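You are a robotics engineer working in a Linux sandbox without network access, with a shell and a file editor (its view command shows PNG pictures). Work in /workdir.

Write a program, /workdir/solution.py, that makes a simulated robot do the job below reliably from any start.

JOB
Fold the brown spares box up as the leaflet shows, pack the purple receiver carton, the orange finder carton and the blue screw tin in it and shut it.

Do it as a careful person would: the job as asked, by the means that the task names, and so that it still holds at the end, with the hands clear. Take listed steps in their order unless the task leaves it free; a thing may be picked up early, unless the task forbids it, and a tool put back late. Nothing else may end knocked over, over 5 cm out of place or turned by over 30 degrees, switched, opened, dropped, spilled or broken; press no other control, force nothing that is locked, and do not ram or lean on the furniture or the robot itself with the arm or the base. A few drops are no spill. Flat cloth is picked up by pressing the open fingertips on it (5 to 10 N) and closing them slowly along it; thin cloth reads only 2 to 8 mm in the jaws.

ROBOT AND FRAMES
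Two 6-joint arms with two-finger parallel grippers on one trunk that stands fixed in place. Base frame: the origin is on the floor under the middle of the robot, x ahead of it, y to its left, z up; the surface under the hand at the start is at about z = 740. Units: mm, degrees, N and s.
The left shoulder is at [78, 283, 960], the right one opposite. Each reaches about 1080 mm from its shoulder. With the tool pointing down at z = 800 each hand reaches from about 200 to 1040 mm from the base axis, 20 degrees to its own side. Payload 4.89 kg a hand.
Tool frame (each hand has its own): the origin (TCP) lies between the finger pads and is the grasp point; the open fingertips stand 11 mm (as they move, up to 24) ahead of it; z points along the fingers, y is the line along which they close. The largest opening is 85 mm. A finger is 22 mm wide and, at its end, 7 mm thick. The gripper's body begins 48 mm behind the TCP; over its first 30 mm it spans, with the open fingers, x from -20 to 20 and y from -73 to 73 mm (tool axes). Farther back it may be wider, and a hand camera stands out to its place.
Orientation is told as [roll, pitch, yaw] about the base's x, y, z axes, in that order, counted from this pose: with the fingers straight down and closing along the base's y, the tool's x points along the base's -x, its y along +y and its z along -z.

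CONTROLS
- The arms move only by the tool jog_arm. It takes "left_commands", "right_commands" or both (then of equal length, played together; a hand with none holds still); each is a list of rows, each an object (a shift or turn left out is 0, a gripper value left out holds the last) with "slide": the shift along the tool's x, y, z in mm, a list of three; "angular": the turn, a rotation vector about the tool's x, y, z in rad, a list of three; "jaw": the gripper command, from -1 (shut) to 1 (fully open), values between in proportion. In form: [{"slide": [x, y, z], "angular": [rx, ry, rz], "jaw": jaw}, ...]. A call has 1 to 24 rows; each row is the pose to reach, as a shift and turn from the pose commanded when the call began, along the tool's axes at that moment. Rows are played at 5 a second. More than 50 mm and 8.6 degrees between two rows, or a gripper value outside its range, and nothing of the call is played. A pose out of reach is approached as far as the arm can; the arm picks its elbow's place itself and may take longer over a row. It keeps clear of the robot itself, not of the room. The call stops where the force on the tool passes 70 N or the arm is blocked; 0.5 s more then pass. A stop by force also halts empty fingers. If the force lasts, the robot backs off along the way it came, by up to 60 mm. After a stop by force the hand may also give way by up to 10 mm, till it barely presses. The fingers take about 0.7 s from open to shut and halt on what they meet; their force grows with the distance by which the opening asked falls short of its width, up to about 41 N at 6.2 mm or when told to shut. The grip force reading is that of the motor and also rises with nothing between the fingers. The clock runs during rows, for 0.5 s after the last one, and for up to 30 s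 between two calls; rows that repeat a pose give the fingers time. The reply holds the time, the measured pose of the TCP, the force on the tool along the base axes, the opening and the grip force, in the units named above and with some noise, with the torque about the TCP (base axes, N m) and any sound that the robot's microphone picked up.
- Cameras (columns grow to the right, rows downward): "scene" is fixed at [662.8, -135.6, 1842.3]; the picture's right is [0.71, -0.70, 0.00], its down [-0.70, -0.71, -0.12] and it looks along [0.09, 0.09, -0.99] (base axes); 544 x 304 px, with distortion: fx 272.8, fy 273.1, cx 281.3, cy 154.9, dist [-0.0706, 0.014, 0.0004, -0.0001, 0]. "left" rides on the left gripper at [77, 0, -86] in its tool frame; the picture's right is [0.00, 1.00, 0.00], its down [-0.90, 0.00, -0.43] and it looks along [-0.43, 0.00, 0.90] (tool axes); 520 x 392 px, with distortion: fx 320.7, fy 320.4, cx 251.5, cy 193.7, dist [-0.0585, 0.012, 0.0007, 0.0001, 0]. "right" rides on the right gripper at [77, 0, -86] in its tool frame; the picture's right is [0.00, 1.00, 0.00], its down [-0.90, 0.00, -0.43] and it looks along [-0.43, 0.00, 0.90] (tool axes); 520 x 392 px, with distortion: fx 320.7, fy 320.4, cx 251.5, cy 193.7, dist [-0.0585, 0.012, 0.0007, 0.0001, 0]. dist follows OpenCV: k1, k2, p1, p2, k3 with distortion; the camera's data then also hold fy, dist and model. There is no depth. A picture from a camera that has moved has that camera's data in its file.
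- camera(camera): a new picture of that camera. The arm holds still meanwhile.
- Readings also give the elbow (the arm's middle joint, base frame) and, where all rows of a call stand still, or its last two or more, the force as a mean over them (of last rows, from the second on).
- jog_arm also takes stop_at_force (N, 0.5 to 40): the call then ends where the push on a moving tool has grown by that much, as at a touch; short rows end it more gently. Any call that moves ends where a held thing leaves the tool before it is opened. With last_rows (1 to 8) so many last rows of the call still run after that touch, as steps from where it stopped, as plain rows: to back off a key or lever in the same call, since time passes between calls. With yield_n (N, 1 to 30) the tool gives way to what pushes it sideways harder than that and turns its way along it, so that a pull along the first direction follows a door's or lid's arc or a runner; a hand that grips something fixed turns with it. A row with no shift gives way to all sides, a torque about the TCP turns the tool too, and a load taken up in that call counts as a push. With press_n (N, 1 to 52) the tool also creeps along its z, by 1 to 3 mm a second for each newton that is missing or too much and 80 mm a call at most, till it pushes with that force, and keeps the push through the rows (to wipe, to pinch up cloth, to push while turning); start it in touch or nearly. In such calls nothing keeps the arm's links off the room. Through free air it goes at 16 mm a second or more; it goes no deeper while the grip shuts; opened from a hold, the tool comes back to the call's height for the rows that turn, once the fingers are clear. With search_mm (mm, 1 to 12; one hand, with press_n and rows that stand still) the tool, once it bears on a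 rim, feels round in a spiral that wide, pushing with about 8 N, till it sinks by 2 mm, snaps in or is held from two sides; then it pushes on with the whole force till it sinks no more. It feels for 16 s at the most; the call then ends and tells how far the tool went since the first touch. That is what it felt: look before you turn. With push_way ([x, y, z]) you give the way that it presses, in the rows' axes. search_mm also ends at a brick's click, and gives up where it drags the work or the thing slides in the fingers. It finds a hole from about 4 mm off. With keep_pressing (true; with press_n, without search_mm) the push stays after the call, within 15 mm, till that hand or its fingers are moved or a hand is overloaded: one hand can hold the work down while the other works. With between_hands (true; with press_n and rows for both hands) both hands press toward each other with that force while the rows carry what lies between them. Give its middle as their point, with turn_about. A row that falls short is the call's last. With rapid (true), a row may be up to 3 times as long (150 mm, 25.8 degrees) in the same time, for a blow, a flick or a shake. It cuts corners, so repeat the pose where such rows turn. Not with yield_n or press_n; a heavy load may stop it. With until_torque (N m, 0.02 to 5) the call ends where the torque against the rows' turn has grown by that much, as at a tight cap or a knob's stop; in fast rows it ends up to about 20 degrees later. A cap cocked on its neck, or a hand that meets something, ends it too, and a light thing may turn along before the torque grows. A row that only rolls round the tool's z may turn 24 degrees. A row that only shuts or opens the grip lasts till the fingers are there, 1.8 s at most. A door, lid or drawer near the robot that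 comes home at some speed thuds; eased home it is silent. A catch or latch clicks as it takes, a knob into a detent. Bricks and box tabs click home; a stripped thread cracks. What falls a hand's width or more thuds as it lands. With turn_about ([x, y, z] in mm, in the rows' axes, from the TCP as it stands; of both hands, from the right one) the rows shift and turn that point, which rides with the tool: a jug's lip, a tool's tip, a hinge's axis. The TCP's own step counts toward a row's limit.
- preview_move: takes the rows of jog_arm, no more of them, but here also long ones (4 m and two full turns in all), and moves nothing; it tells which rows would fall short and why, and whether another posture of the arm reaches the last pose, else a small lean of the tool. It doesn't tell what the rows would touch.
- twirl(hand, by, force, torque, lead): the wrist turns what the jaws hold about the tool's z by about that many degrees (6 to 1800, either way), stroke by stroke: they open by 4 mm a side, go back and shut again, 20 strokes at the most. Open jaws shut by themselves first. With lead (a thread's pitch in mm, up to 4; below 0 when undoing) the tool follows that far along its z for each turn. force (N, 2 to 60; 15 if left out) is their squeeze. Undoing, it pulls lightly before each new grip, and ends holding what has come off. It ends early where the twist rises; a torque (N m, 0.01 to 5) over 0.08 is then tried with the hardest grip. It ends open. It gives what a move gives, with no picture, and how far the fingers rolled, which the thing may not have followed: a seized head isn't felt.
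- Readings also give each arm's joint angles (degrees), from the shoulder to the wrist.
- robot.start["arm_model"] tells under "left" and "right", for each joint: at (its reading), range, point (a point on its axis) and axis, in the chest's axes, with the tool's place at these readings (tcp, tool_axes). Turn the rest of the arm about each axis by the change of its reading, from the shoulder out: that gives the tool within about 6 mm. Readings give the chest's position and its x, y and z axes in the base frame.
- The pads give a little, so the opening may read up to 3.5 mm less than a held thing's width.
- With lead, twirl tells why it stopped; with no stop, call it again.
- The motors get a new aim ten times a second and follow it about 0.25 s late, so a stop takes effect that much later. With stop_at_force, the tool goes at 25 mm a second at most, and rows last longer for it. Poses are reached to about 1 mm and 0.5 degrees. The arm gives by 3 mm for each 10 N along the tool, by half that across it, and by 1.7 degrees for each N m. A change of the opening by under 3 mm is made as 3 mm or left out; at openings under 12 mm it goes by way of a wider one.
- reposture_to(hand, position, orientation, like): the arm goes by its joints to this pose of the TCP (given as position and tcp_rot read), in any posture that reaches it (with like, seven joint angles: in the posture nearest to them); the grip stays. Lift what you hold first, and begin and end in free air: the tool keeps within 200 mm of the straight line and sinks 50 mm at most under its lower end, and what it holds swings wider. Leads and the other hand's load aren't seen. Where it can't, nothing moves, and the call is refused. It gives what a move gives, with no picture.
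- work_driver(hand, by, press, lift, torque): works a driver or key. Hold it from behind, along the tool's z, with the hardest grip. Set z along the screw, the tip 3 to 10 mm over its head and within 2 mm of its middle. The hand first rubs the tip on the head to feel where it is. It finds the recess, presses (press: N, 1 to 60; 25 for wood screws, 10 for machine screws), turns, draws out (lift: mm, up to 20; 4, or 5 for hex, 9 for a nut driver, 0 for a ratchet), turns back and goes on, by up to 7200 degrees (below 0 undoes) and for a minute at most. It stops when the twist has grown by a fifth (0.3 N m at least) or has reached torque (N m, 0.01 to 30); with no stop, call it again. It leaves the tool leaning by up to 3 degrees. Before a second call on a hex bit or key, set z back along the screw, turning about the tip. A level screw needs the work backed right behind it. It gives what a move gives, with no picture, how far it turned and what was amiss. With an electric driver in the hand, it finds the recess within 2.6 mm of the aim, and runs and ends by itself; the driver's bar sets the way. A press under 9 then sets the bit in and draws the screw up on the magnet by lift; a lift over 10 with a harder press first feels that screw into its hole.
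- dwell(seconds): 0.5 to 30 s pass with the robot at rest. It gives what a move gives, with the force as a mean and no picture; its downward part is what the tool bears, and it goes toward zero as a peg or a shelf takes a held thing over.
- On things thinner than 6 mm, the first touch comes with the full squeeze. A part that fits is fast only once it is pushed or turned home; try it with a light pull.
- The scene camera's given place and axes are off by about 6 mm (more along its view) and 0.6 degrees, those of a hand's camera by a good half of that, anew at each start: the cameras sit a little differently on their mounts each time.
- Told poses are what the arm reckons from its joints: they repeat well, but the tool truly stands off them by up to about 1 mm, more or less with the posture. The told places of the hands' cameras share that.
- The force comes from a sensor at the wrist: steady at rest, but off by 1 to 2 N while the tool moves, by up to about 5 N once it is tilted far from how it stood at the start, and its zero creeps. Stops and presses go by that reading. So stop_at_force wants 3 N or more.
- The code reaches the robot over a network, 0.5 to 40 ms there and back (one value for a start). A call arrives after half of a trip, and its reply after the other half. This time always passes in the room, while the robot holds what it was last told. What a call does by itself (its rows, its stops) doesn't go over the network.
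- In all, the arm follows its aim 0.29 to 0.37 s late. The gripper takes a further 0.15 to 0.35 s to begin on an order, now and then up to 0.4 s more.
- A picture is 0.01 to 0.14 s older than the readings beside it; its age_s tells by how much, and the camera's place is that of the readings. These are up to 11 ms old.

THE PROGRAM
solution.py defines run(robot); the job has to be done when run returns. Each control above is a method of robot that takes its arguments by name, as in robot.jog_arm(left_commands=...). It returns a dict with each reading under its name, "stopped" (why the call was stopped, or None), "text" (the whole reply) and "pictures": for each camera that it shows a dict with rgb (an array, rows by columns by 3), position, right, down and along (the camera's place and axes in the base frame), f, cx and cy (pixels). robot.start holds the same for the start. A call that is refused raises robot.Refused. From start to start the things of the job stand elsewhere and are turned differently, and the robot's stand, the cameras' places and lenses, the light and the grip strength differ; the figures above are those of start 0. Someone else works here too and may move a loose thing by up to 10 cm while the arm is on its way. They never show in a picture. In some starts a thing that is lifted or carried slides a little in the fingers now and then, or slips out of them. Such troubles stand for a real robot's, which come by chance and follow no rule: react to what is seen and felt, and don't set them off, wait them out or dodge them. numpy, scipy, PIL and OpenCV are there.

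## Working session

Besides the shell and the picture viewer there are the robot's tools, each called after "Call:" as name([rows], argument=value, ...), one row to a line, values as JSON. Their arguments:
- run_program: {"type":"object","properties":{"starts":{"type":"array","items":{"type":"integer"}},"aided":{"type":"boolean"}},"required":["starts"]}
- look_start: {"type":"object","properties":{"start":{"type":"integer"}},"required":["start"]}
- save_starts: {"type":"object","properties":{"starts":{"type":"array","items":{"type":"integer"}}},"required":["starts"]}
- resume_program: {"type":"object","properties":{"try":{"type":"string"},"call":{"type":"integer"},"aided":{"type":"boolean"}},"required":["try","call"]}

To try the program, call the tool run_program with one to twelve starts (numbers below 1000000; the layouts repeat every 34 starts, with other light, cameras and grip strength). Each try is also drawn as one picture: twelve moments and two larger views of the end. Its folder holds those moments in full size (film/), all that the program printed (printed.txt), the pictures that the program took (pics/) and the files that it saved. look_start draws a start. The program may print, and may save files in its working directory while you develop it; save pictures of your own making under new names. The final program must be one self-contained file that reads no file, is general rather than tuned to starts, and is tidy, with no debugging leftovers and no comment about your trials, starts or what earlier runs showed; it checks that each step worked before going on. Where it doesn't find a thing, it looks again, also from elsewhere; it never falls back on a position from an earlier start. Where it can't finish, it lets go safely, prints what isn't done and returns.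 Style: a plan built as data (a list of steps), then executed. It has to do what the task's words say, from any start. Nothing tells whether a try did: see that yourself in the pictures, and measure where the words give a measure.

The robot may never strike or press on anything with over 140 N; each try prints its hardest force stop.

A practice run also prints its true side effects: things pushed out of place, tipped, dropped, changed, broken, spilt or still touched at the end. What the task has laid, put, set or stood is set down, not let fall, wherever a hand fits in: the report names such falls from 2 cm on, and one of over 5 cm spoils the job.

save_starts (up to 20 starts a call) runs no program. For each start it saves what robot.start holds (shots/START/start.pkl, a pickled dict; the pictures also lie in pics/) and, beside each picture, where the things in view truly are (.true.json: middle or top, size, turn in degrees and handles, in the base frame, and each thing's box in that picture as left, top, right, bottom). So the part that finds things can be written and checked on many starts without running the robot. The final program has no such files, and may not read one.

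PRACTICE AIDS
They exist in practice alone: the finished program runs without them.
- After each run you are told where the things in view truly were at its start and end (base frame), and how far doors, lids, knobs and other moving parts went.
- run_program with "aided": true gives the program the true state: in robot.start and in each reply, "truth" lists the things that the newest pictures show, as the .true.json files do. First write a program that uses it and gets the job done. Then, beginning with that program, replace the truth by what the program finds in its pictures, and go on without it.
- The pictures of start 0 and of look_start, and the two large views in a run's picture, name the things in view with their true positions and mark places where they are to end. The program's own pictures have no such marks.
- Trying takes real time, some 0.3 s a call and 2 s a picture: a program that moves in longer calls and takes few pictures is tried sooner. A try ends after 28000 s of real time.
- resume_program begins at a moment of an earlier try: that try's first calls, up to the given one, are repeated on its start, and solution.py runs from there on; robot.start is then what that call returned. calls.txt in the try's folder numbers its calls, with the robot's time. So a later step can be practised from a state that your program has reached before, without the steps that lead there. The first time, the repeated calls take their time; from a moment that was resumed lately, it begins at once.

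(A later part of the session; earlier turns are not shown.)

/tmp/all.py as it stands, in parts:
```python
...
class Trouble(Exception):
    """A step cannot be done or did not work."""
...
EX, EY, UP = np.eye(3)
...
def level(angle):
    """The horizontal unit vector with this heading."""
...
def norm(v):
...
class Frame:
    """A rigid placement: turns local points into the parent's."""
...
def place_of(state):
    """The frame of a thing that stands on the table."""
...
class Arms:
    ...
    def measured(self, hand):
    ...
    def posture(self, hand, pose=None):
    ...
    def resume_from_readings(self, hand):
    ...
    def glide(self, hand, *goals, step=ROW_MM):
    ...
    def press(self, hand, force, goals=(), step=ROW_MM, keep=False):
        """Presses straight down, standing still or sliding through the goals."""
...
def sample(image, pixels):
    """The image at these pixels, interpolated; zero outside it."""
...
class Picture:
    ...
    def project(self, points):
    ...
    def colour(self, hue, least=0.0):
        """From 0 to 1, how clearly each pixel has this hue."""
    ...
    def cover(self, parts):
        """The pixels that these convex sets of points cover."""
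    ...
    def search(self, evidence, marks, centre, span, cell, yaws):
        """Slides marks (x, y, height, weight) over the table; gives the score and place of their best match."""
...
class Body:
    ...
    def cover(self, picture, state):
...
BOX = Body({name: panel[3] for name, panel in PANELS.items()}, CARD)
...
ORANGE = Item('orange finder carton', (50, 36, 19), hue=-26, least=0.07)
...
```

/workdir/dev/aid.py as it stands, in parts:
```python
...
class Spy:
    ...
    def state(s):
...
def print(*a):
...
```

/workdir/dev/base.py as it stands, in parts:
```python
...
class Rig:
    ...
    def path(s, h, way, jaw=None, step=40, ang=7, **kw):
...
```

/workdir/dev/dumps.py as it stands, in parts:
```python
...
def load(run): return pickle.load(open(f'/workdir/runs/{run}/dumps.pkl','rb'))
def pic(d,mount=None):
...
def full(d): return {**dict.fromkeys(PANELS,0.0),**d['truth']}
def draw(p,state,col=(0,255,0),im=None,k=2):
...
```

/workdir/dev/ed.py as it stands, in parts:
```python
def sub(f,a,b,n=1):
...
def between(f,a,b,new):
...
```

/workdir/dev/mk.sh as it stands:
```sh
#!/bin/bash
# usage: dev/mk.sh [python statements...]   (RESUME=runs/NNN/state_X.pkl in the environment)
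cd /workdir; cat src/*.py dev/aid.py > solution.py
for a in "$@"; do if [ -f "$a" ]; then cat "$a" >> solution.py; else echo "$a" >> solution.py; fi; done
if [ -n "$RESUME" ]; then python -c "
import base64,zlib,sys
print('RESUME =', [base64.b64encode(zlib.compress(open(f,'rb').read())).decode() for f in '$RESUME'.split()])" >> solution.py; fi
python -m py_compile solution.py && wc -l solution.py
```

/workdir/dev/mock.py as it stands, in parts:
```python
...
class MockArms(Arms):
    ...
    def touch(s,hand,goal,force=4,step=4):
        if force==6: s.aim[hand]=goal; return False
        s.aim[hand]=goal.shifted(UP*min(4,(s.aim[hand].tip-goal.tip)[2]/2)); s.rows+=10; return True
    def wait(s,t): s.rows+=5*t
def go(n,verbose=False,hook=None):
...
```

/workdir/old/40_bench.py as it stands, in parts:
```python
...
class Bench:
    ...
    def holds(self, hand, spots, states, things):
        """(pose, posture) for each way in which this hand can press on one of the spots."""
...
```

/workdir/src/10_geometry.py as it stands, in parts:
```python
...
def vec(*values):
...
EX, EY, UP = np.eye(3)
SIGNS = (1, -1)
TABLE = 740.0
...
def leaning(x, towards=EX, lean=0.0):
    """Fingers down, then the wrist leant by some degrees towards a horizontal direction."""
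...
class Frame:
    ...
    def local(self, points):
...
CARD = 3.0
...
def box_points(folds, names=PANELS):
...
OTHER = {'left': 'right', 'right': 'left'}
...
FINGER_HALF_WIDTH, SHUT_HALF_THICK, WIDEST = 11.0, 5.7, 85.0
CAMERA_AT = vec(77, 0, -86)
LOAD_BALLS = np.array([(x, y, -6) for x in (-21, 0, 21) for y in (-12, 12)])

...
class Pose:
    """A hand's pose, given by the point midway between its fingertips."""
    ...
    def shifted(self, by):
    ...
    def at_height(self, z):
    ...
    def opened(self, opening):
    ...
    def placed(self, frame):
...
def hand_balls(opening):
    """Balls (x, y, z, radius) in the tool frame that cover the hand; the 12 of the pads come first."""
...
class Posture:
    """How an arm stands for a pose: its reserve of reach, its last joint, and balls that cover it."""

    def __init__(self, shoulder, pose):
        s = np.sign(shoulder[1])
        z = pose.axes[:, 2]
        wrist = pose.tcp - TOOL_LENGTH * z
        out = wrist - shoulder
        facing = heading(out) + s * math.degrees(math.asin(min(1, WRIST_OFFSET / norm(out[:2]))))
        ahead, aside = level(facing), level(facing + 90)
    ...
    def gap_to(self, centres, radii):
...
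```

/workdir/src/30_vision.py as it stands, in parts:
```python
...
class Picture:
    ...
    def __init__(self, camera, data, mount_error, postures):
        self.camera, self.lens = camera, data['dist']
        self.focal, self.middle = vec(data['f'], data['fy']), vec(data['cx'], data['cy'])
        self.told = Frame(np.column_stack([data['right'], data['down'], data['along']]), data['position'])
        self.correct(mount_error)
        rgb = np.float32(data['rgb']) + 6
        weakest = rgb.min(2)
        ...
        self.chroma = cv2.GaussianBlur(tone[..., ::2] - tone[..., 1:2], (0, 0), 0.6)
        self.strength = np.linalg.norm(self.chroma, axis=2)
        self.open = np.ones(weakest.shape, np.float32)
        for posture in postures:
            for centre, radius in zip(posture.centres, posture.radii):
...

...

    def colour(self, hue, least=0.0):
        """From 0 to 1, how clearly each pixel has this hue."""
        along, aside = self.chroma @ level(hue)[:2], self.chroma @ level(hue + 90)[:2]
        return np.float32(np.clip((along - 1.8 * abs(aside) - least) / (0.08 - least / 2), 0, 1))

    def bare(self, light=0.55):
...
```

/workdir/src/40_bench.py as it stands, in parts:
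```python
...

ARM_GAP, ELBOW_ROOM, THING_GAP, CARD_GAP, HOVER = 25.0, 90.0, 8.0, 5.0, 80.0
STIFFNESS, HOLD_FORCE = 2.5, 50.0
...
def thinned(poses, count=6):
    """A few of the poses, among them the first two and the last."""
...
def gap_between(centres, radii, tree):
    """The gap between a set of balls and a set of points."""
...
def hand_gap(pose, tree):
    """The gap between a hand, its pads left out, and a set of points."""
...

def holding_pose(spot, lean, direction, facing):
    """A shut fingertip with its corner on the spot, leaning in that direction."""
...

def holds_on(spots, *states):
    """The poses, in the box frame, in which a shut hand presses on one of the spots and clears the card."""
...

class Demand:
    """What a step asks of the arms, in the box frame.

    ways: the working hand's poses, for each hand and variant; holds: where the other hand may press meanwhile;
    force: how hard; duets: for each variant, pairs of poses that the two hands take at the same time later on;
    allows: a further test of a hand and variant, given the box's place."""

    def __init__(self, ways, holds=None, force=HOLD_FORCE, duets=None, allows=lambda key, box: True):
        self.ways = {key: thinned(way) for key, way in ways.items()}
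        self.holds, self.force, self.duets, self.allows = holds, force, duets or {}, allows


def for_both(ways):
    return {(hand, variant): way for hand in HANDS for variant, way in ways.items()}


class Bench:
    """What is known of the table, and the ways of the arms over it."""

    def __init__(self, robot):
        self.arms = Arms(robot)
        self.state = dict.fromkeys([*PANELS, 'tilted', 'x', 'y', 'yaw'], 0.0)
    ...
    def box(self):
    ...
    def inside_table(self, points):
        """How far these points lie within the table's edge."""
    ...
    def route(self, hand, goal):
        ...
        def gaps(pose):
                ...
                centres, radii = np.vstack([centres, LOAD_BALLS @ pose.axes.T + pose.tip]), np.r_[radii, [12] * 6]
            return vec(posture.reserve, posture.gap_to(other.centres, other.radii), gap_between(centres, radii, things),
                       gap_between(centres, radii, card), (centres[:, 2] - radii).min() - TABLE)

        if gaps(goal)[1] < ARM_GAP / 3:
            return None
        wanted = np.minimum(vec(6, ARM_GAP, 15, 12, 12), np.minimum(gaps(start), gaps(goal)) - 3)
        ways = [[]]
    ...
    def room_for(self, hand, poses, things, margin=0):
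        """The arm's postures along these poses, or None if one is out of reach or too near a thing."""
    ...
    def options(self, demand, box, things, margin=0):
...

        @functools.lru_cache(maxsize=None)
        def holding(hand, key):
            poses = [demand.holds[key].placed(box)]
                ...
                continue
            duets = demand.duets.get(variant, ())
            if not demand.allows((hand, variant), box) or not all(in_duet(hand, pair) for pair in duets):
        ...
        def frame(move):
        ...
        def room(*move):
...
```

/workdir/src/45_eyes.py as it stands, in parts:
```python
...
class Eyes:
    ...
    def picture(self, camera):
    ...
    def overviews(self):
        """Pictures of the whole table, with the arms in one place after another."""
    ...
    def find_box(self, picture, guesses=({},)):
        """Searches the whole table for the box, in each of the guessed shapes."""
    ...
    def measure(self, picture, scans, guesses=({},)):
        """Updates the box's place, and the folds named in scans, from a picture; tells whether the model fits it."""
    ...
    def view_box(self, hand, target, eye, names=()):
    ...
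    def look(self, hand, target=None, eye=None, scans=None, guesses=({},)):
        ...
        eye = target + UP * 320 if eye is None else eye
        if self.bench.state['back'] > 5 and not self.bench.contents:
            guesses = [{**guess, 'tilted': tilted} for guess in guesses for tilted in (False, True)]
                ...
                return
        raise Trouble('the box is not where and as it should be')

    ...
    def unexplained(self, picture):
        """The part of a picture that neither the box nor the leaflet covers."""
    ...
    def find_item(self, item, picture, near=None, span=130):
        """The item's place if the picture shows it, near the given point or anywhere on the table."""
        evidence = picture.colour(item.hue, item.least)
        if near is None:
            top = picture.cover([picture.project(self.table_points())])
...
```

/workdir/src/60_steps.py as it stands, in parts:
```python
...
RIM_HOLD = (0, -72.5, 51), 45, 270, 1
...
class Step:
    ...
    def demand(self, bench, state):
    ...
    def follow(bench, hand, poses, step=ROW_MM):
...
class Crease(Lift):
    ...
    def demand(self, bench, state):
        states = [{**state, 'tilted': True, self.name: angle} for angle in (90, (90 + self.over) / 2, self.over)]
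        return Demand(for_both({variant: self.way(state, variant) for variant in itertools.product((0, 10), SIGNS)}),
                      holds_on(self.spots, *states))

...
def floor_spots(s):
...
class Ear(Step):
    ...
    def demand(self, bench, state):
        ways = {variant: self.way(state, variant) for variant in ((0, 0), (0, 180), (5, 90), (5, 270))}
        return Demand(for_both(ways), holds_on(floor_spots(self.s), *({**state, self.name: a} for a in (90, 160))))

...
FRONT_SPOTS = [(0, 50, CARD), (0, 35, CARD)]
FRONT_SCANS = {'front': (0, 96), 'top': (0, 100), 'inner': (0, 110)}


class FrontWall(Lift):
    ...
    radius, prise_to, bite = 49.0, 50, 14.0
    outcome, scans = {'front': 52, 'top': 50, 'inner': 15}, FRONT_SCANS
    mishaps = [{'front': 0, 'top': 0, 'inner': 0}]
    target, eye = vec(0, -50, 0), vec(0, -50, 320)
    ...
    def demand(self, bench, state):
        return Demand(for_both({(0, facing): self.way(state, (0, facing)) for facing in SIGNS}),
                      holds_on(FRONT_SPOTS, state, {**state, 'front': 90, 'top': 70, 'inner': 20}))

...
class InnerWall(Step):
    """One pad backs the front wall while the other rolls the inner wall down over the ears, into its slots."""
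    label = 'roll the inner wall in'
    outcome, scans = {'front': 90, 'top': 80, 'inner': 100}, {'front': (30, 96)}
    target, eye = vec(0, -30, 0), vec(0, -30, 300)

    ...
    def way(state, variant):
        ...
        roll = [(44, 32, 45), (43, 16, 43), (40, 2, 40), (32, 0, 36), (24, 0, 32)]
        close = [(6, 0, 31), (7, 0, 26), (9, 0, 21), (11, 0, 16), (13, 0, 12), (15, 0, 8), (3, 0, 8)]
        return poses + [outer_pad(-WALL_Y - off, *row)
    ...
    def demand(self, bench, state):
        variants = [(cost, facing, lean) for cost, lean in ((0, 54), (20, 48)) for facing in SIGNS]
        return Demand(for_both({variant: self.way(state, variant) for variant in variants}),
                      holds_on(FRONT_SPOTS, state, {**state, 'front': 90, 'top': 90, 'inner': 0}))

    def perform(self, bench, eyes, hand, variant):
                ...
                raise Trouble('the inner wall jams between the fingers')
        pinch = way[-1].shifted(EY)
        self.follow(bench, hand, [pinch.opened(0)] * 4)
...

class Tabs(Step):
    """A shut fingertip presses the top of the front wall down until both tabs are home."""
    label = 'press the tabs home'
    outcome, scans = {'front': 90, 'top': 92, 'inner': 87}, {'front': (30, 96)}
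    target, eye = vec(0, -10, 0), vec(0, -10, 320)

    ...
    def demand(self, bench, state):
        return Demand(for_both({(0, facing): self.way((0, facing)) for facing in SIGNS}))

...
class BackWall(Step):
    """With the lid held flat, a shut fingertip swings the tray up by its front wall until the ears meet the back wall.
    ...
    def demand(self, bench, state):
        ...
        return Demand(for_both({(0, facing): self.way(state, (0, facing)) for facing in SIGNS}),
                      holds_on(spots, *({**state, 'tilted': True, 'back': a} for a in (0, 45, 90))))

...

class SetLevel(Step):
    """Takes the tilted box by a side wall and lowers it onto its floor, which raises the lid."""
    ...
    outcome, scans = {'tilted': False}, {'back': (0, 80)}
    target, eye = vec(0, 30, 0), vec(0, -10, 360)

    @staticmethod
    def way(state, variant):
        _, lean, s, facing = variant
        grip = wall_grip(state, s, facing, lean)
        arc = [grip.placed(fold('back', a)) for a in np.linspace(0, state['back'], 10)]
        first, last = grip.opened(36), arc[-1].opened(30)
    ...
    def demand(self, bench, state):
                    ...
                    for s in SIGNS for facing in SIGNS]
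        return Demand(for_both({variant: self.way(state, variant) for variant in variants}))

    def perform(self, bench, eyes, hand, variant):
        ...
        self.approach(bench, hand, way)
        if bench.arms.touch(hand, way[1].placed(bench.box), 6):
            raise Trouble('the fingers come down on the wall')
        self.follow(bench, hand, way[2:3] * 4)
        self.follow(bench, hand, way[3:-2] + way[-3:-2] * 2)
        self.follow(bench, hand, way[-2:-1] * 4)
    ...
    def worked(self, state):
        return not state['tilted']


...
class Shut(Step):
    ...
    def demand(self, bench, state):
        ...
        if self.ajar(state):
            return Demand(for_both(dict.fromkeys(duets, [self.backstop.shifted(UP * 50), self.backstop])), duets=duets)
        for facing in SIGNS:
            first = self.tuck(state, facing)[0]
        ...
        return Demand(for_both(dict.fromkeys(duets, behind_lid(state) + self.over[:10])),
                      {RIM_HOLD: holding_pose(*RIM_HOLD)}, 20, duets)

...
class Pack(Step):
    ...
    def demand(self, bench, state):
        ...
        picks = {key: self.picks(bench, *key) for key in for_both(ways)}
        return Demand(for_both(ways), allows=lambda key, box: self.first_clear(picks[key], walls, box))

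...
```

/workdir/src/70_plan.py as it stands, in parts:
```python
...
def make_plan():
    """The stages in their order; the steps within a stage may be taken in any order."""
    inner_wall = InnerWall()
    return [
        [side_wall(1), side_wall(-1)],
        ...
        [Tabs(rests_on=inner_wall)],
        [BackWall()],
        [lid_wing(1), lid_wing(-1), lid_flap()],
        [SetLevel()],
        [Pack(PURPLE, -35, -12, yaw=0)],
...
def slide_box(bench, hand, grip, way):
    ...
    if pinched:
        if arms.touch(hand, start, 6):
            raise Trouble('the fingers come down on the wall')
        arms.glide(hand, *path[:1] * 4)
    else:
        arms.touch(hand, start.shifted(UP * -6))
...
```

```bash
cd /workdir && grep -n "item#" runs/070_start151/log.txt; cat dev/dumps.py; cat dev/vtest.py; cat dev/off.py; grep -n -B2 -A6 "see#17 " runs/070_start166/log.txt | cut -c1-160
```

```text
3:  item#0 purple 774 500 120 true [774. 500. 749.] -65 tilt 0
4:  item#0 orange None true [1021.  427.  749.] -177 tilt 0
5:  item#0 blue s 774 -288 0 true [ 774. -284.  749.] 174 tilt 0
6:  item#8 orange 1018 420 170 true [1021.  427.  749.] -177 tilt 0
71:  item#38 purple 774 496 110 true [774. 500. 749.] -65 tilt 0
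73:  item#39 purple 793 190 170 true [793. 192. 752.] -12 tilt 0
76:  item#40 orange None true [1021.  427.  749.] -177 tilt 0
79:  item#41 orange None true [1021.  427.  749.] -177 tilt 0
81:  item#42 orange None true [1021.  427.  749.] -177 tilt 0
82:  item#43 orange 1018 424 10 true [1021.  427.  749.] -177 tilt 0
85:  item#44 orange 1024 428 0 true [1021.  427.  749.] -177 tilt 0
87:  item#45 orange 721 202 170 true [723. 206. 752.] 168 tilt 0
90:  item#46 blue s 776 -286 0 true [ 774. -284.  749.] 174 tilt 0
92:  item#47 blue s 748 141 0 true [750. 144. 752.] -168 tilt 0
import pickle,glob,sys,numpy as np,cv2
G={}
exec(''.join(open(f).read() for f in sorted(glob.glob('/workdir/src/*.py'))),G); globals().update(G)
np.set_printoptions(precision=1,suppress=True,linewidth=200)
def load(run): return pickle.load(open(f'/workdir/runs/{run}/dumps.pkl','rb'))
def pic(d,mount=None):
    data=dict(d['data']); data['rgb']=cv2.imdecode(data['rgb'],1)[...,::-1]
    p=Picture(d['camera'],data,np.r_[d['mount'] if mount is None else mount,0,0][:8],[Posture(d['shoulder'][h],Pose(*q)) for h,q in d['poses'].items()]); p.rgb=data['rgb']; return p
def full(d): return {**dict.fromkeys(PANELS,0.0),**d['truth']}
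def draw(p,state,col=(0,255,0),im=None,k=2):
    im=cv2.resize(np.uint8(p.rgb[...,::-1]),None,fx=k,fy=k,interpolation=cv2.INTER_CUBIC) if im is None else im
    r=BOX.rims(p,state)
    for s in BOX.spans.values(): cv2.polylines(im,[np.int32((r[1,s]+.5)*k*16-8)],True,col,1,cv2.LINE_AA,4)
    return im
from dumps import *
import dumps,types,os
def cases(since=40):
    for f in sorted(glob.glob('/workdir/runs/*/dumps.pkl')):
        run=f.split('/')[-2]
        if int(run[:3])<since: continue
        for d in load(run):
            for u in d['uses']:
                if u[0]=='measure' and u[2] and d['truth'] and 'poses' in d: yield run,d,u
def test(C,show=8):
    out=[];E={}
    for run,d,u in C:
        b=types.SimpleNamespace(state=dict(u[1]),arms=None); e=Eyes(b,[]); ok=e.measure(pic(d),u[2],u[5] if len(u)>5 else ({},)); t=d['truth']
        for n in u[2]:
            if n in t and n not in('top','inner'):
                er=b.state[n]-t[n]; E.setdefault(n.split()[-1],[]).append(er)
                if abs(er)>show or not ok: out.append('%s#%d %s %.0f/%.0f%s'%(run[:3],d['n'],n,b.state[n],t[n],'' if ok else ' NO'))
    print('  ',{k:'%d:%.1f'%(len(v),np.median(np.abs(v))) for k,v in E.items()}); print('  ','; '.join(out))
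if __name__=='__main__':
    C=list(cases()); print(len(C))
    for par in sys.argv[1:] or ['']:
        exec(par,dumps.G); print(par); test(C)
import glob,json,pickle,time,sys
def boot(upto='99'):
    g={}
    exec(compile(''.join(open(f).read() for f in sorted(glob.glob('/workdir/src/*.py')) if f.split('/')[-1][:2]<=upto),'/tmp/all.py','exec'),g)
    open('/tmp/all.py','w').write(''.join(open(f).read() for f in sorted(glob.glob('/workdir/src/*.py')) if f.split('/')[-1][:2]<=upto))
    g['np'].set_printoptions(precision=2,suppress=True,linewidth=200)
    return g
def truth(s):
    T={}
    for f in glob.glob(f'/workdir/shots/{s}/pics/*.true.json'):
        for t in json.load(open(f))['things']: T[t['name']]=t
    return T
def startof(s): return pickle.load(open(f'/workdir/shots/{s}/start.pkl','rb'))
23-  -> True rfe=82 rs=86
24-[117 286s] turn the left back ear in ('right', (0, 180), ((35, -40, 3.0), 30, 300, 1))
25:  see#17 r NO d=(1.8 -2.7 0.0) 0.1s BAD
26-  see#18 r ok d=(0.4 -0.8 -0.0) 0.2s 
27-  see#19 r NO d=(0.4 -0.8 -0.0) ls 90/87 lbe 82/81 0.3s BAD
28-  see#20 r ok d=(0.4 -1.1 -0.2) ls 88/87 lbe 76/81 0.4s 
29-  -> True lbe=81 ls=87
30-[139 323s] turn the left front ear in ('right', (0, 180), ((35, 40, 3.0), 30, 90, 1))
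31-  see#21 r NO d=(-0.6 -1.1 -0.2) 0.2s BAD
```

```bash
cd /workdir && cat > /tmp/t.py <<'E'
from dumps import *
D=load('070_start151'); ims=[]
for n in (40,44):
    d=D[n]; p=pic(d); u=[u for u in d['uses'] if u[0]=='item'][0]
    ev=p.colour(ORANGE.hue,ORANGE.least)
    print(n,u, p.search(ev,ORANGE.marks,u[2],130,2,ORANGE.yaws), d['poses']['left'][0], d['poses']['left'][1][:,2])
    ims.append(np.vstack([np.uint8(p.rgb[...,::-1]),np.uint8(np.dstack([ev*255,ev*255,p.open*100]))]))
D=load('070_start166')
d=D[17]; p=pic(d); a=draw(p,full(d),k=1); d=D[21]; p=pic(d); b=draw(p,full(d),k=1)
ims.append(np.vstack([a,b]))
cv2.imwrite('/tmp/v.png',np.hstack(ims))
E
PYTHONPATH=dev:$PYTHONPATH python /tmp/t.py
```

```text
40 ('item', 'orange finder carton', (1018, 420), 130, None) (0.5653765201568604, {'x': 1012, 'y': 426, 'yaw': 0.0}) [1017.6  420.3  847.5] [ 0.4 -0.1 -0.9]
44 ('item', 'orange finder carton', (1018, 424), 130, {'x': 1024, 'y': 428, 'yaw': 0.0}) (0.9066115021705627, {'x': 1024, 'y': 428, 'yaw': 0.0}) [1018.   425.   847.5] [ 0.4  0.1 -0.9]
```

View /tmp/v.png

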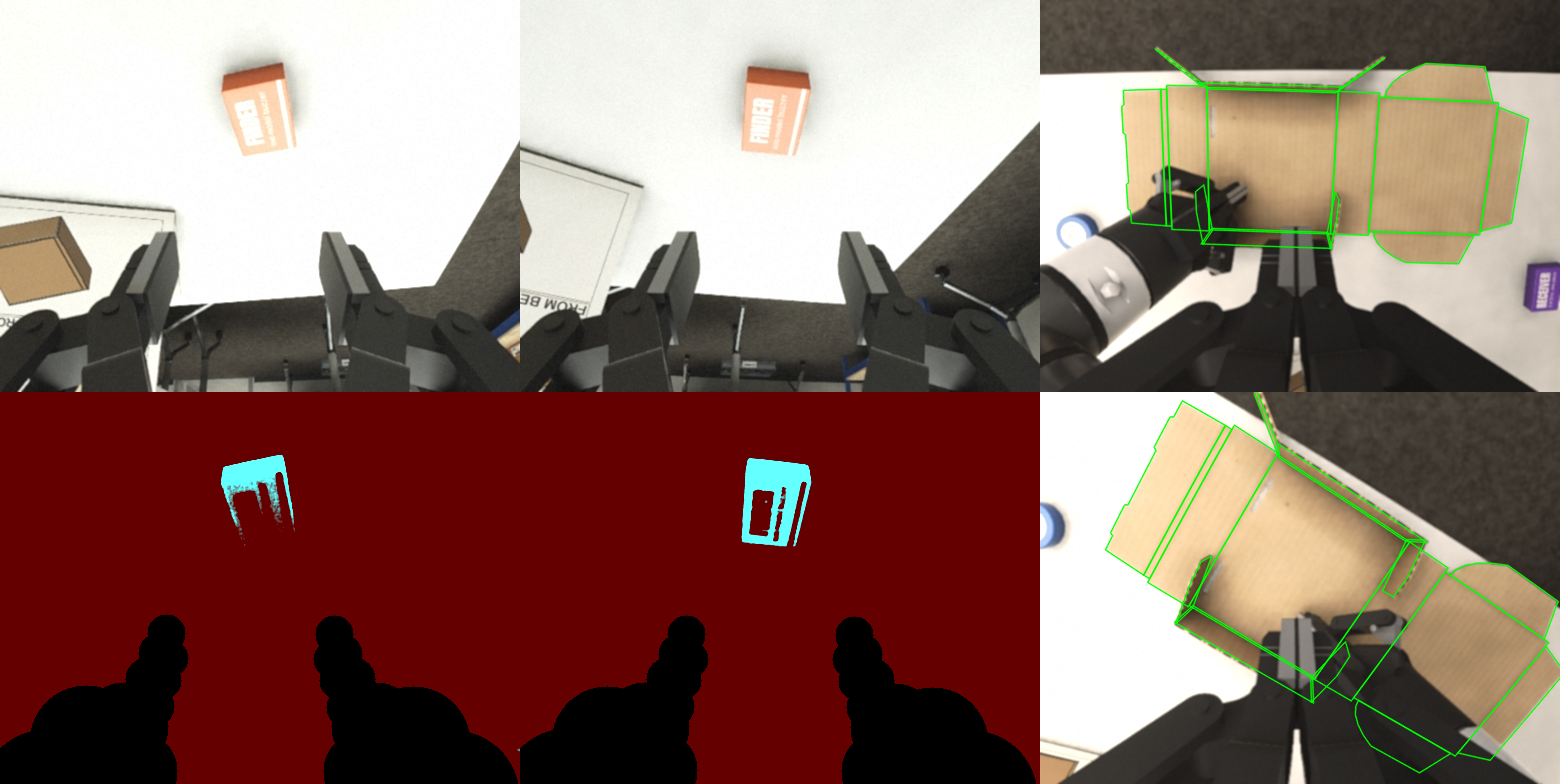

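```bash
cd /workdir && cat > /tmp/t.py <<'E'
from dumps import *
import os
D=load('070_start151')
for n in (40,44,0,41,42,8):
    d=D[n]; p=pic(d); t=d['things'][ORANGE.name]; f=place_of(dict(x=t['centre'][0],y=t['centre'][1],yaw=t['yaw']))
    px=p.project(f([(x,y,19) for x in (-21,0,21) for y in (-15,15)]))
    print(n,d['camera'],px[0],sample(np.float32(p.rgb),px).astype(int).tolist(),'open',sample(p.open,px))
    c=sample(p.chroma,px); print('    hue',np.degrees(np.arctan2(c[:,1],c[:,0])),'str',np.linalg.norm(c,axis=1)*100)
# how often is card clipped
for f in sorted(glob.glob('/workdir/runs/0[67]*/dumps.pkl')):
    run=f.split('/')[-2]; out=[]
    for d in load(run):
        if not d['truth'] or d['truth'].get('tilt',0)>2: continue
        p=pic(d); m=(cv2.erode(BOX.cover(p,full(d))*p.open,np.ones((9,9)))>0)&(p.strength>0.06)
        if m.sum()>300: out.append((p.rgb[...,0][m]>=253).mean())
    if out: print(run,len(out),'clipped share max %.2f, n>5%%: %d'%(max(out),sum(o>0.05 for o in out)))
E
PYTHONPATH=dev:$PYTHONPATH python /tmp/t.py
```

```text
40 left [292.4 142.8] [[253, 233, 209], [253, 217, 182], [251, 229, 202], [249, 220, 189], [251, 218, 188], [254, 214, 177]] open [1. 1. 1. 1. 1. 1.]
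    hue [-50.6 -45.1 -50.5 -47.  -43.2 -42.2] str [11.6 18.9 13.  16.1 16.6 21. ]
44 left [273.  150.8] [[249, 221, 197], [255, 207, 176], [251, 219, 194], [250, 205, 176], [249, 210, 185], [250, 197, 163]] open [1. 1. 1. 1. 1. 1.]
    hue [-41.7 -34.3 -37.9 -33.6 -33.7 -33.2] str [13.5 21.5 15.1 20.2 17.  24.1]
0 scene [224.8 179.2] [[226, 225, 219], [232, 214, 200], [226, 223, 216], [250, 243, 234], [225, 222, 214], [204, 174, 153]] open [1. 1. 1. 1. 1. 1.]
    hue [-30.1 -28.8 -32.  -27.7 -32.1 -29.2] str [ 4.3 11.1  5.4  7.6  5.1 15.9]
41 left [530.  227.6] [[0, 0, 0], [251, 204, 174], [0, 0, 0], [251, 209, 179], [255, 237, 217], [255, 207, 172]] open [0. 1. 0. 1. 1. 1.]
    hue [  0.  -30.1   0.  -29.9 -37.  -32.2] str [ 0.  20.9  0.  19.7 10.1 23.2]
42 left [536.6 230.1] [[0, 0, 0], [253, 206, 173], [0, 0, 0], [249, 208, 177], [0, 0, 0], [251, 201, 167]] open [0. 1. 0. 1. 0. 1.]
    hue [  0.  -31.4   0.  -31.4   0.  -30.5] str [ 0.  21.6  0.  19.6  0.  23.6]
8 scene [225.  178.1] [[223, 214, 202], [214, 199, 184], [228, 212, 195], [223, 214, 202], [221, 204, 189], [209, 183, 163]] open [1. 1. 1. 1. 1. 1.]
    hue [-31.5 -31.3 -33.3 -31.4 -31.2 -29. ] str [ 8.   9.9 11.4  7.9 10.9 14.5]
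060_start5 5 clipped share max 0.00, n>5%: 0
061_start5 10 clipped share max 0.00, n>5%: 0
062_start100 15 clipped share max 0.00, n>5%: 0
062_start101 27 clipped share max 0.00, n>5%: 0
062_start102 13 clipped share max 0.01, n>5%: 0
062_start103 15 clipped share max 0.00, n>5%: 0
062_start104 14 clipped share max 0.00, n>5%: 0
062_start105 15 clipped share max 0.00, n>5%: 0
063_start106 31 clipped share max 0.00, n>5%: 0
063_start109 30 clipped share max 0.01, n>5%: 0
063_start110 46 clipped share max 0.01, n>5%: 0
063_start117 32 clipped share max 0.00, n>5%: 0
064_start106 4 clipped share max 0.00, n>5%: 0
065_start106 2 clipped share max 0.00, n>5%: 0
066_start101 41 clipped share max 0.00, n>5%: 0
066_start107 43 clipped share max 0.00, n>5%: 0
066_start109 40 clipped share max 0.15, n>5%: 1
066_start117 42 clipped share max 0.01, n>5%: 0
067_start136 41 clipped share max 0.00, n>5%: 0
067_start138 42 clipped share max 0.00, n>5%: 0
067_start142 42 clipped share max 0.00, n>5%: 0
067_start144 40 clipped share max 0.01, n>5%: 0
067_start146 41 clipped share max 0.00, n>5%: 0
067_start150 43 clipped share max 0.01, n>5%: 0
069_start138 2 clipped share max 0.00, n>5%: 0
070_start137 34 clipped share max 0.33, n>5%: 5
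070_start141 32 clipped share max 0.00, n>5%: 0
070_start151 37 clipped share max 0.01, n>5%: 0
070_start166 37 clipped share max 0.13, n>5%: 3
```

```bash
cd /workdir && cp -r src old/src_v2 && cat dev/ed.py && cat > /tmp/e.py <<'E'
from ed import *
# glare
sub('src/30_vision.py', """        self.strength = np.linalg.norm(self.chroma, axis=2)
""", """        self.strength = np.linalg.norm(self.chroma, axis=2)
        self.glare = np.float32(data['rgb'].max(2) > 246)
""")
sub('src/30_vision.py', '''    def colour(self, hue, least=0.0):
        """From 0 to 1, how clearly each pixel has this hue."""
        along, aside = self.chroma @ level(hue)[:2], self.chroma @ level(hue + 90)[:2]
        return np.float32(np.clip((along - 1.8 * abs(aside) - least) / (0.08 - least / 2), 0, 1))
''', '''    def colour(self, hue, least=0.0, loosely=0.0):
        """From 0 to 1, how clearly each pixel has this hue; where loosely is 1, a hue near it will do."""
        along, aside = self.chroma @ level(hue)[:2], self.chroma @ level(hue + 90)[:2]
        return np.float32(np.clip((along - (1.8 - 1.2 * loosely) * abs(aside) - least) / (0.08 - least / 2), 0, 1))
''')
sub('src/45_eyes.py', "        evidence = picture.colour(item.hue, item.least)\n",
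 "        evidence = picture.colour(item.hue, item.least, picture.glare * self.unexplained(picture))\n")
# a box that has tipped back
between('src/45_eyes.py', "        if self.bench.state['back'] > 5 and not self.bench.contents:", "        raise Trouble('the box is not where and as it should be')",
"""        may_tip = self.bench.state['back'] > 5 and not self.bench.contents
        if may_tip:
            guesses = [{**guess, 'tilted': tilted} for guess in guesses for tilted in (False, True)]
        for attempt in range(3):
            if attempt == 1 and may_tip:
                guesses, scans = guesses + [{**guess, 'back': 14} for guess in guesses], {'back': (0, 80), **scans}
            if attempt == 2 and not any(self.find_box(picture, guesses) for picture in self.overviews()):
                break
            if self.measure(self.view_box(hand, target, eye + UP * 70 * min(attempt, 1), scans), scans, guesses):
                return
""")
E
PYTHONPATH=dev python /tmp/e.py; sed -n '/    def look/,/# the other things/p' src/45_eyes.py
```

```text
def sub(f,a,b,n=1):
    f='/workdir/'+f; s=open(f).read(); assert s.count(a)>=1,(f,a); open(f,'w').write(s.replace(a,b) if n==0 else s.replace(a,b,n))
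def between(f,a,b,new):
    f='/workdir/'+f; s=open(f).read(); i=s.index(a); j=s.index(b,i) if b else len(s); open(f,'w').write(s[:i]+new+s[j:])
    def look(self, hand, target=None, eye=None, scans=None, guesses=({},)):
        """Measures the box with a hand's camera; if that fails, from higher up, and then after finding it anew."""
        scans, target = scans or {}, vec(0, 30, 0) if target is None else target
        eye = target + UP * 320 if eye is None else eye
        may_tip = self.bench.state['back'] > 5 and not self.bench.contents
        if may_tip:
            guesses = [{**guess, 'tilted': tilted} for guess in guesses for tilted in (False, True)]
        for attempt in range(3):
            if attempt == 1 and may_tip:
                guesses, scans = guesses + [{**guess, 'back': 14} for guess in guesses], {'back': (0, 80), **scans}
            if attempt == 2 and not any(self.find_box(picture, guesses) for picture in self.overviews()):
                break
            if self.measure(self.view_box(hand, target, eye + UP * 70 * min(attempt, 1), scans), scans, guesses):
                return
        raise Trouble('the box is not where and as it should be')

    # the other things
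```

```bash
cd /workdir && cat > /tmp/e.py <<'E'
from ed import *
B='src/40_bench.py'; S='src/60_steps.py'
sub(B, "ARM_GAP, ELBOW_ROOM, THING_GAP, CARD_GAP, HOVER = 25.0, 90.0, 8.0, 5.0, 80.0", "ARM_GAP, ELBOW_ROOM, THING_GAP, CARD_GAP, LIMB_GAP, HOVER = 25.0, 90.0, 8.0, 5.0, 28.0, 80.0")
between(B, "def holds_on(", "def for_both(", '''class Demand:
    """What a step asks of the arms, in the box frame.

    ways: the working hand's poses, for each hand and variant; states: the shapes that the box takes meanwhile;
    holds: the keys of the poses in which the other hand may press on it; force: how hard;
    duets: for each variant, pairs of poses that the two hands take at the same time later on;
    allows: a further test of a hand and variant, given the box's place."""

    def __init__(self, ways, states, holds=None, force=HOLD_FORCE, duets=None, allows=lambda key, box: True):
        self.ways = {key: thinned(way) for key, way in ways.items()}
        self.card = cKDTree(np.vstack([box_points(state) for state in states]))
        self.holds = holds and {key: holding_pose(*key) for key in holds
                                if hand_gap(holding_pose(*key), self.card) > CARD_GAP}
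        self.force, self.duets, self.allows = force, duets or {}, allows


def holds_on(spots):
    return list(itertools.product(spots, (15, 30, 42), range(0, 360, 30), SIGNS))


''')
between(B, "        @functools.lru_cache(maxsize=None)\n        def holding", "            duets = demand.duets.get", '''        def room(hand, poses):
            found = self.room_for(hand, [pose.placed(box) for pose in poses], things, margin)
            clear = found and min(gap_between(box.local(posture.centres[-LIMB_BALLS:]), posture.radii[-LIMB_BALLS:],
                                              demand.card) for posture in found) > LIMB_GAP + margin / 2
            return found if clear else None

        @functools.lru_cache(maxsize=None)
        def holding(hand, key):
            found = self.inside_table(box(demand.holds[key].tip)) > 20 and room(hand, [demand.holds[key]])
            return found[0] if found else None

        def in_duet(hand, pair):
            both = [room(h, [pose]) for h, pose in zip((hand, OTHER[hand]), pair)]
            return all(both) and both[0][0].gap_to(both[1][0].centres, both[1][0].radii) > ARM_GAP / 2 + margin

        for (hand, variant), way in demand.ways.items():
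            postures = room(hand, way[::-1])
            if not postures or any(self.inside_table(box(pose.tip)) < margin - 15
                                   for pose in way if pose.tip[2] < CARD):
                continue
''')
sub('src/10_geometry.py', "CAMERA_AT = vec(77, 0, -86)\n", "CAMERA_AT, LIMB_BALLS = vec(77, 0, -86), 23\n")
sub('src/10_geometry.py', '''its last joint, and balls that cover it."""''', '''its last joint, and balls that cover it, limbs last."""''')
sub(S, """        return Demand(for_both({variant: self.way(state, variant) for variant in itertools.product((0, 10), SIGNS)}),
                      holds_on(self.spots, *states))""", """        return Demand(for_both({variant: self.way(state, variant) for variant in itertools.product((0, 10), SIGNS)}),
                      states, holds_on(self.spots))""")
sub(S, "        return Demand(for_both(ways), holds_on(floor_spots(self.s), *({**state, self.name: a} for a in (90, 160))))",
       "        return Demand(for_both(ways), [{**state, self.name: a} for a in (90, 160)], holds_on(floor_spots(self.s)))")
sub(S, "holds_on(FRONT_SPOTS, state, {**state, 'front': 90, 'top': 70, 'inner': 20}))", "[state, {**state, 'front': 90, 'top': 70, 'inner': 20}], holds_on(FRONT_SPOTS))")
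sub(S, "holds_on(FRONT_SPOTS, state, {**state, 'front': 90, 'top': 90, 'inner': 0}))", "[state, {**state, 'front': 90, 'top': 90, 'inner': 0}], holds_on(FRONT_SPOTS))")
sub(S, "        return Demand(for_both({(0, facing): self.way((0, facing)) for facing in SIGNS}))", "        return Demand(for_both({(0, facing): self.way((0, facing)) for facing in SIGNS}), [state])")
sub(S, "holds_on(spots, *({**state, 'tilted': True, 'back': a} for a in (0, 45, 90))))", "[{**state, 'tilted': True, 'back': a} for a in (0, 45, 90)], holds_on(spots))")
sub(S, "        return Demand(for_both({variant: self.way(state, variant) for variant in variants}))\n", """        return Demand(for_both({variant: self.way(state, variant) for variant in variants}),
                      [{**state, 'tilted': tilted} for tilted in (True, False)])
""")
sub(S, """            return Demand(for_both(dict.fromkeys(duets, [self.backstop.shifted(UP * 50), self.backstop])), duets=duets)
""", """            way = [self.backstop.shifted(UP * 50), self.backstop]
            return Demand(for_both(dict.fromkeys(duets, way)), [state], duets=duets)
""")
sub(S, """                      {RIM_HOLD: holding_pose(*RIM_HOLD)}, 20, duets)""", """                      [state, {**state, 'back': 90}], [RIM_HOLD], 20, duets)""")
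sub(S, "        return Demand(for_both(ways), allows=", "        return Demand(for_both(ways), [state], allows=")
# inner wall
sub(S, "    outcome, scans = {'front': 90, 'top': 80, 'inner': 100}, {'front': (30, 96)}\n",
       "    outcome, scans, mishaps = {'front': 90, 'top': 80, 'inner': 100}, {'front': (30, 96)}, SPRUNG_OPEN\n")
sub(S, "    outcome, scans = {'front': 90, 'top': 92, 'inner': 87}, {'front': (30, 96)}\n",
       "    outcome, scans, mishaps = {'front': 90, 'top': 92, 'inner': 87}, {'front': (30, 96)}, SPRUNG_OPEN\n")
sub(S, "FRONT_SCANS = {'front': (0, 96), 'top': (0, 100), 'inner': (0, 110)}\n", "SPRUNG_OPEN = [{'front': 52, 'top': 40, 'inner': inner} for inner in (20, 65)]\n")
sub(S, "    outcome, scans = {'front': 52, 'top': 50, 'inner': 15}, FRONT_SCANS\n", "    outcome, scans = {'front': 52, 'top': 50, 'inner': 15}, {'front': (0, 96), 'top': (0, 100), 'inner': (0, 110)}\n")
sub(S, "(13, 0, 12), (15, 0, 8), (3, 0, 8)]", "(13, 0, 12), (15, 0, 8)]")
between(S, "        pinch = way[-1].shifted(EY)", "class Tabs(", '''        self.follow(bench, hand, [way[-1].opened(0)] * 4)
        self.drag_down(bench.arms, hand)

    @staticmethod
    def drag_down(arms, hand):
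        """Pushes the shut pads down the walls, so that their friction draws the tabs into the slots, and lets go."""
        start = arms.measured(hand).tip[2]
        for force in (25, 40, 52, 52):
            arms.press(hand, force)
            if arms.measured(hand).tip[2] < start - 4:
                break
        loose = arms.measured(hand).opened(30).shifted(UP * 3)
        arms.glide(hand, *[loose] * 4, loose.at_height(TABLE + HOVER))

    def worked(self, state):
        return state['front'] >= 80


''')
E
PYTHONPATH=dev python /tmp/e.py; python - <<'E'
import glob
exec(''.join(open(f).read() for f in sorted(glob.glob('/workdir/src/*.py'))))
print(hand_gap(holding_pose(*RIM_HOLD), cKDTree(box_points({'front':90,'top':90,'inner':90,'left side':90,'right side':90}))))
print(len(Posture(vec(78,283,960),Pose(vec(600,300,800),leaning(EX))).radii)-len(hand_balls(0)))
E
```

```text
36.47845395426269
23
```

```bash
cd /workdir && cat > /tmp/e.py <<'E'
from ed import *
S='src/60_steps.py'
sub(S, """        loose = arms.measured(hand).opened(30).shifted(UP * 3)
        arms.glide(hand, *[loose] * 4, loose.at_height(TABLE + HOVER))
""", """        arms.press(hand, 5)
        arms.resume_from_readings(hand)
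        loose = arms.aim[hand].opened(30).shifted(UP * 3)
        arms.glide(hand, *[loose] * 4, loose.at_height(TABLE + HOVER))
""")
# SetLevel rests on the back wall
sub(S, """    target, eye = vec(0, 30, 0), vec(0, -10, 360)

    @staticmethod
    def way(state, variant):""", """    target, eye = vec(0, 30, 0), vec(0, -10, 360)

    def __init__(self, rests_on):
        self.rests_on = rests_on

    @staticmethod
    def way(state, variant):""")
sub(S, "        return not state['tilted']\n", "        return not state['tilted'] and self.rests_on.worked(state)\n")
sub(S, """        if bench.arms.touch(hand, way[1].placed(bench.box), 6):
            raise Trouble('the fingers come down on the wall')
        self.follow(bench, hand, way[2:3] * 4)
""", """        pinch_wall(bench.arms, hand, way[1].placed(bench.box))
""")
sub(S, "class SetLevel(Step):", '''def pinch_wall(arms, hand, pose):
    """Brings the open fingers down astride a wall and shuts them on it."""
    if arms.touch(hand, pose, 6):
        raise Trouble('the fingers come down on the wall')
    arms.glide(hand, *[pose.opened(0)] * 4)
    if arms.measured(hand).opening < 1:
        raise Trouble('the fingers miss the wall')


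class SetLevel(Step):''')
P='src/70_plan.py'
sub(P, """        if arms.touch(hand, start, 6):
            raise Trouble('the fingers come down on the wall')
        arms.glide(hand, *path[:1] * 4)
""", """        pinch_wall(arms, hand, start)
""")
sub(P, "    inner_wall = InnerWall()\n", "    inner_wall, back_wall = InnerWall(), BackWall()\n")
sub(P, "        [BackWall()],", "        [back_wall],")
sub(P, "[SetLevel()]", "[SetLevel(rests_on=back_wall)]")
E
PYTHONPATH=dev python /tmp/e.py; grep -h "op[0-9]\.[0-9]/" runs/06[67]*/trace.txt runs/070*/trace.txt | grep -oE "[LR]4 tip\[ *-?8[4-9][^F]*F[^o]*op[0-9]\.[0-9]/[0-9]+" | grep -oE "op.*" | sort | uniq -c | sort -k2 | head -40; sed -i "s/if force==6: s.aim\[hand\]=goal; return False/if force==6: s.aim[hand]=goal; return False/" dev/mock.py; grep -n "def measured" dev/mock.py; cat dev/mockall.sh dev/ms.sh
```

```text
      1 op0.0/21
      1 op2.7/23
      1 op2.7/24
      1 op2.7/25
      2 op2.8/20
      4 op2.8/22
      3 op2.8/23
      2 op2.8/28
      1 op2.9/16
      2 op2.9/19
      2 op2.9/22
      2 op2.9/30
      1 op2.9/32
      1 op2.9/36
      1 op2.9/37
      1 op3.0/23
      1 op3.0/38
8:    def measured(s,hand): return s.aim[hand] if hasattr(s,'aim') and hand in s.aim else Arms.measured(s,hand)
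#!/bin/bash
cd /workdir; export OMP_NUM_THREADS=1 OPENBLAS_NUM_THREADS=1
python dev/mock.py $(seq 0 2 33) > /tmp/m0.txt 2>&1 & python dev/mock.py $(seq 1 2 33) > /tmp/m1.txt 2>&1; wait
sort -n /tmp/m0.txt /tmp/m1.txt > /tmp/mock.txt
#!/bin/bash
# summary of the last mock
echo "ok $(grep -c ' OK ' /tmp/mock.txt) moves $(grep -o MOVE /tmp/mock.txt | wc -l) moves before shut $(grep -cE 'MOVE\([^)]*\) s[LR] *$' /tmp/mock.txt)"; sed -E 's/<cal[^>]*>//g' /tmp/mock.txt | grep -E "FAIL|<|\{|Error|!" | cut -c1-330
```

```bash
cd /workdir && cat > /tmp/e.py <<'E'
from ed import *
B='src/40_bench.py'
sub(B, """                       gap_between(centres, radii, card), (centres[:, 2] - radii).min() - TABLE)
""", """                       gap_between(centres, radii, card), limb_gap(posture, card), (centres[:, 2] - radii).min() - TABLE)
""")
sub(B, "vec(6, ARM_GAP, 15, 12, 12)", "vec(6, ARM_GAP, 15, 12, LIMB_GAP, 12)")
sub(B, "def holding_pose(", '''def limb_gap(posture, tree, frame=Frame()):
    """The gap between an arm, its hand left out, and a set of points given in this frame."""
    return gap_between(frame.local(posture.centres[-LIMB_BALLS:]), posture.radii[-LIMB_BALLS:], tree)


def holding_pose(''')
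between(B, "            clear = found and min(", "            return found if clear", """            clear = found and min(limb_gap(posture, demand.card, box) for posture in found) > LIMB_GAP + margin / 2
""")
sub(B, """            return vec(posture.reserve, posture.gap_to(other.centres, other.radii), gap_between(centres, radii, things),
                       gap_between(centres, radii, card), limb_gap(posture, card), (centres[:, 2] - radii).min() - TABLE)
""", """            return vec(posture.reserve, posture.gap_to(other.centres, other.radii), gap_between(centres, radii, things),
                       gap_between(centres, radii, card), limb_gap(posture, card), min(centres[:, 2] - radii) - TABLE)
""")
sub('dev/mock.py', "return s.aim[hand] if hasattr(s,'aim') and hand in s.aim else", "return s.aim[hand].opened(max(1.2,s.aim[hand].opening)) if hasattr(s,'aim') and hand in s.aim else")
sub('dev/mock.py', "    def wait(s,t)", "    def resume_from_readings(s,hand): pass\n    def wait(s,t)")
E
PYTHONPATH=dev python /tmp/e.py; awk 'length>120{print FILENAME": "FNR}' src/*.py; cp /tmp/mock.txt /tmp/mock_old.txt 2>/dev/null; time dev/mockall.sh; dev/ms.sh
```

```text
ok 34 moves 64 moves before shut 1
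real	8m32.069s
user	14m53.054s
sys	0m0.853s
```

```bash
cd /workdir; RESUME=runs/070_start137/state_181.pkl dev/mk.sh "OVERRIDE=False"
```

```text
2112 solution.py
```

Call:
resume_program(try="070_start137", call=181, aided=true)

```text
start 137: the program ran to its end; ended at 826 s after 157 calls; force stops 0; side effects: none; picture: runs/072_start137/film.png
truly, at the start (base frame, mm): brown spares box middle [782.0, 115.0, 741.0], turned 171.0 degrees; purple receiver carton middle [712.0, 402.0, 749.0], turned -167.0 degrees; brown spares box inside top [781.0, 113.0, 743.0], turned 171.0 degrees; orange finder carton middle [806.0, 437.0, 749.0], turned 35.0 degrees; blue screw tin middle [969.0, -304.0, 749.0], turned 26.0 degrees; brown spares box right lid wing middle [650.0, -65.0, 741.0], turned to 0.0 degrees (shut 90.0, open 0.0); brown spares box right front ear middle [689.0, 234.0, 741.0], turned to -0.0 degrees (shut 90.0, open 0.0); brown spares box lid flap middle [735.0, -168.0, 741.0], turned to 0.0 degrees (shut 90.0, open 0.0); brown spares box right side middle [672.0, 133.0, 741.0], turned to 0.0 degrees (shut 90.0, open 0.0); brown spares box lid middle [750.0, -79.0, 741.0], turned to 0.0 degrees (shut 90.0, open 0.0); brown spares box right back ear middle [656.0, 34.0, 741.0], turned to 0.0 degrees (shut 90.0, open 0.0); brown spares box wall top middle [802.0, 242.0, 741.0], turned to -0.0 degrees (shut 90.0, open 0.0); brown spares box inner wall middle [807.0, 268.0, 741.0], turned to 0.0 degrees (shut 90.0, open 0.0); brown spares box front wall middle [798.0, 215.0, 741.0], turned to -0.0 degrees (shut 90.0, open 0.0); brown spares box back wall middle [765.0, 16.0, 741.0], turned to -0.0 degrees (shut 90.0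, open 0.0); brown spares box left lid wing middle [848.0, -98.0, 741.0], turned to 0.0 degrees (shut 90.0, open 0.0)
truly, at the end (base frame, mm): brown spares box middle [750.0, 117.0, 741.0], turned 172.0 degrees; purple receiver carton middle [712.0, 402.0, 749.0], turned -167.0 degrees; brown spares box inside top [750.0, 115.0, 743.0], turned 172.0 degrees; orange finder carton middle [806.0, 437.0, 749.0], turned 35.0 degrees; blue screw tin middle [969.0, -304.0, 749.0], turned 26.0 degrees; brown spares box lid flap middle [720.0, -103.0, 882.0], turned to 57.9 degrees (shut 90.0, open 0.0); brown spares box right lid wing middle [649.0, -30.0, 833.0], turned to 96.3 degrees (shut 90.0, open 0.0); brown spares box lid middle [727.0, -51.0, 817.0], turned to -0.3 degrees (shut 90.0, open 0.0); brown spares box left lid wing middle [807.0, -53.0, 833.0], turned to 97.8 degrees (shut 90.0, open 0.0); brown spares box wall top middle [761.0, 190.0, 790.0], turned to 87.6 degrees (shut 90.0, open 0.0); brown spares box right back ear middle [681.0, 51.0, 766.0], turned to 85.8 degrees (shut 90.0, open 0.0); brown spares box right side middle [665.0, 129.0, 766.0], turned to 89.8 degrees (shut 90.0, open 0.0); brown spares box back wall middle [737.0, 23.0, 757.0], turned to 39.5 degrees (shut 90.0, open 0.0); brown spares box inner wall middle [760.0, 186.0, 766.0], turned to 91.5 degrees (shut 90.0, open 0.0); brown spares box left back ear middle [799.0, 34.0, 766.0], turned to 85.0 degrees (shut 90.0, open 0.0); brown spares box front wall middle [761.0, 193.0, 766.0], turned to 89.4 degrees (shut 90.0, open 0.0)
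truly, parts that move: brown spares box right lid wing turns from 90 (shut) to 0 (open) degrees: 0 at the start, 0 to 162.7 on the way, 96.3 at the end; brown spares box right front ear turns from 90 (shut) to 0 (open) degrees: -0 at the start, -62.1 to 167.2 on the way, 89.6 at the end; brown spares box lid flap turns from 90 (shut) to 0 (open) degrees: 0 at the start, 0 to 110.4 on the way, 57.9 at the end; brown spares box right side turns from 90 (shut) to 0 (open) degrees: 0 at the start, 0 to 155.6 on the way, 89.8 at the end; brown spares box lid turns from 90 (shut) to 0 (open) degrees: 0 at the start, -0.3 to 0.1 on the way, -0.3 at the end; brown spares box right back ear turns from 90 (shut) to 0 (open) degrees: 0 at the start, -62.1 to 165.1 on the way, 85.8 at the end; brown spares box wall top turns from 90 (shut) to 0 (open) degrees: -0 at the start, -0 to 87.8 on the way, 87.6 at the end; brown spares box inner wall turns from 90 (shut) to 0 (open) degrees: 0 at the start, 0 to 112.4 on the way, 91.5 at the end
```

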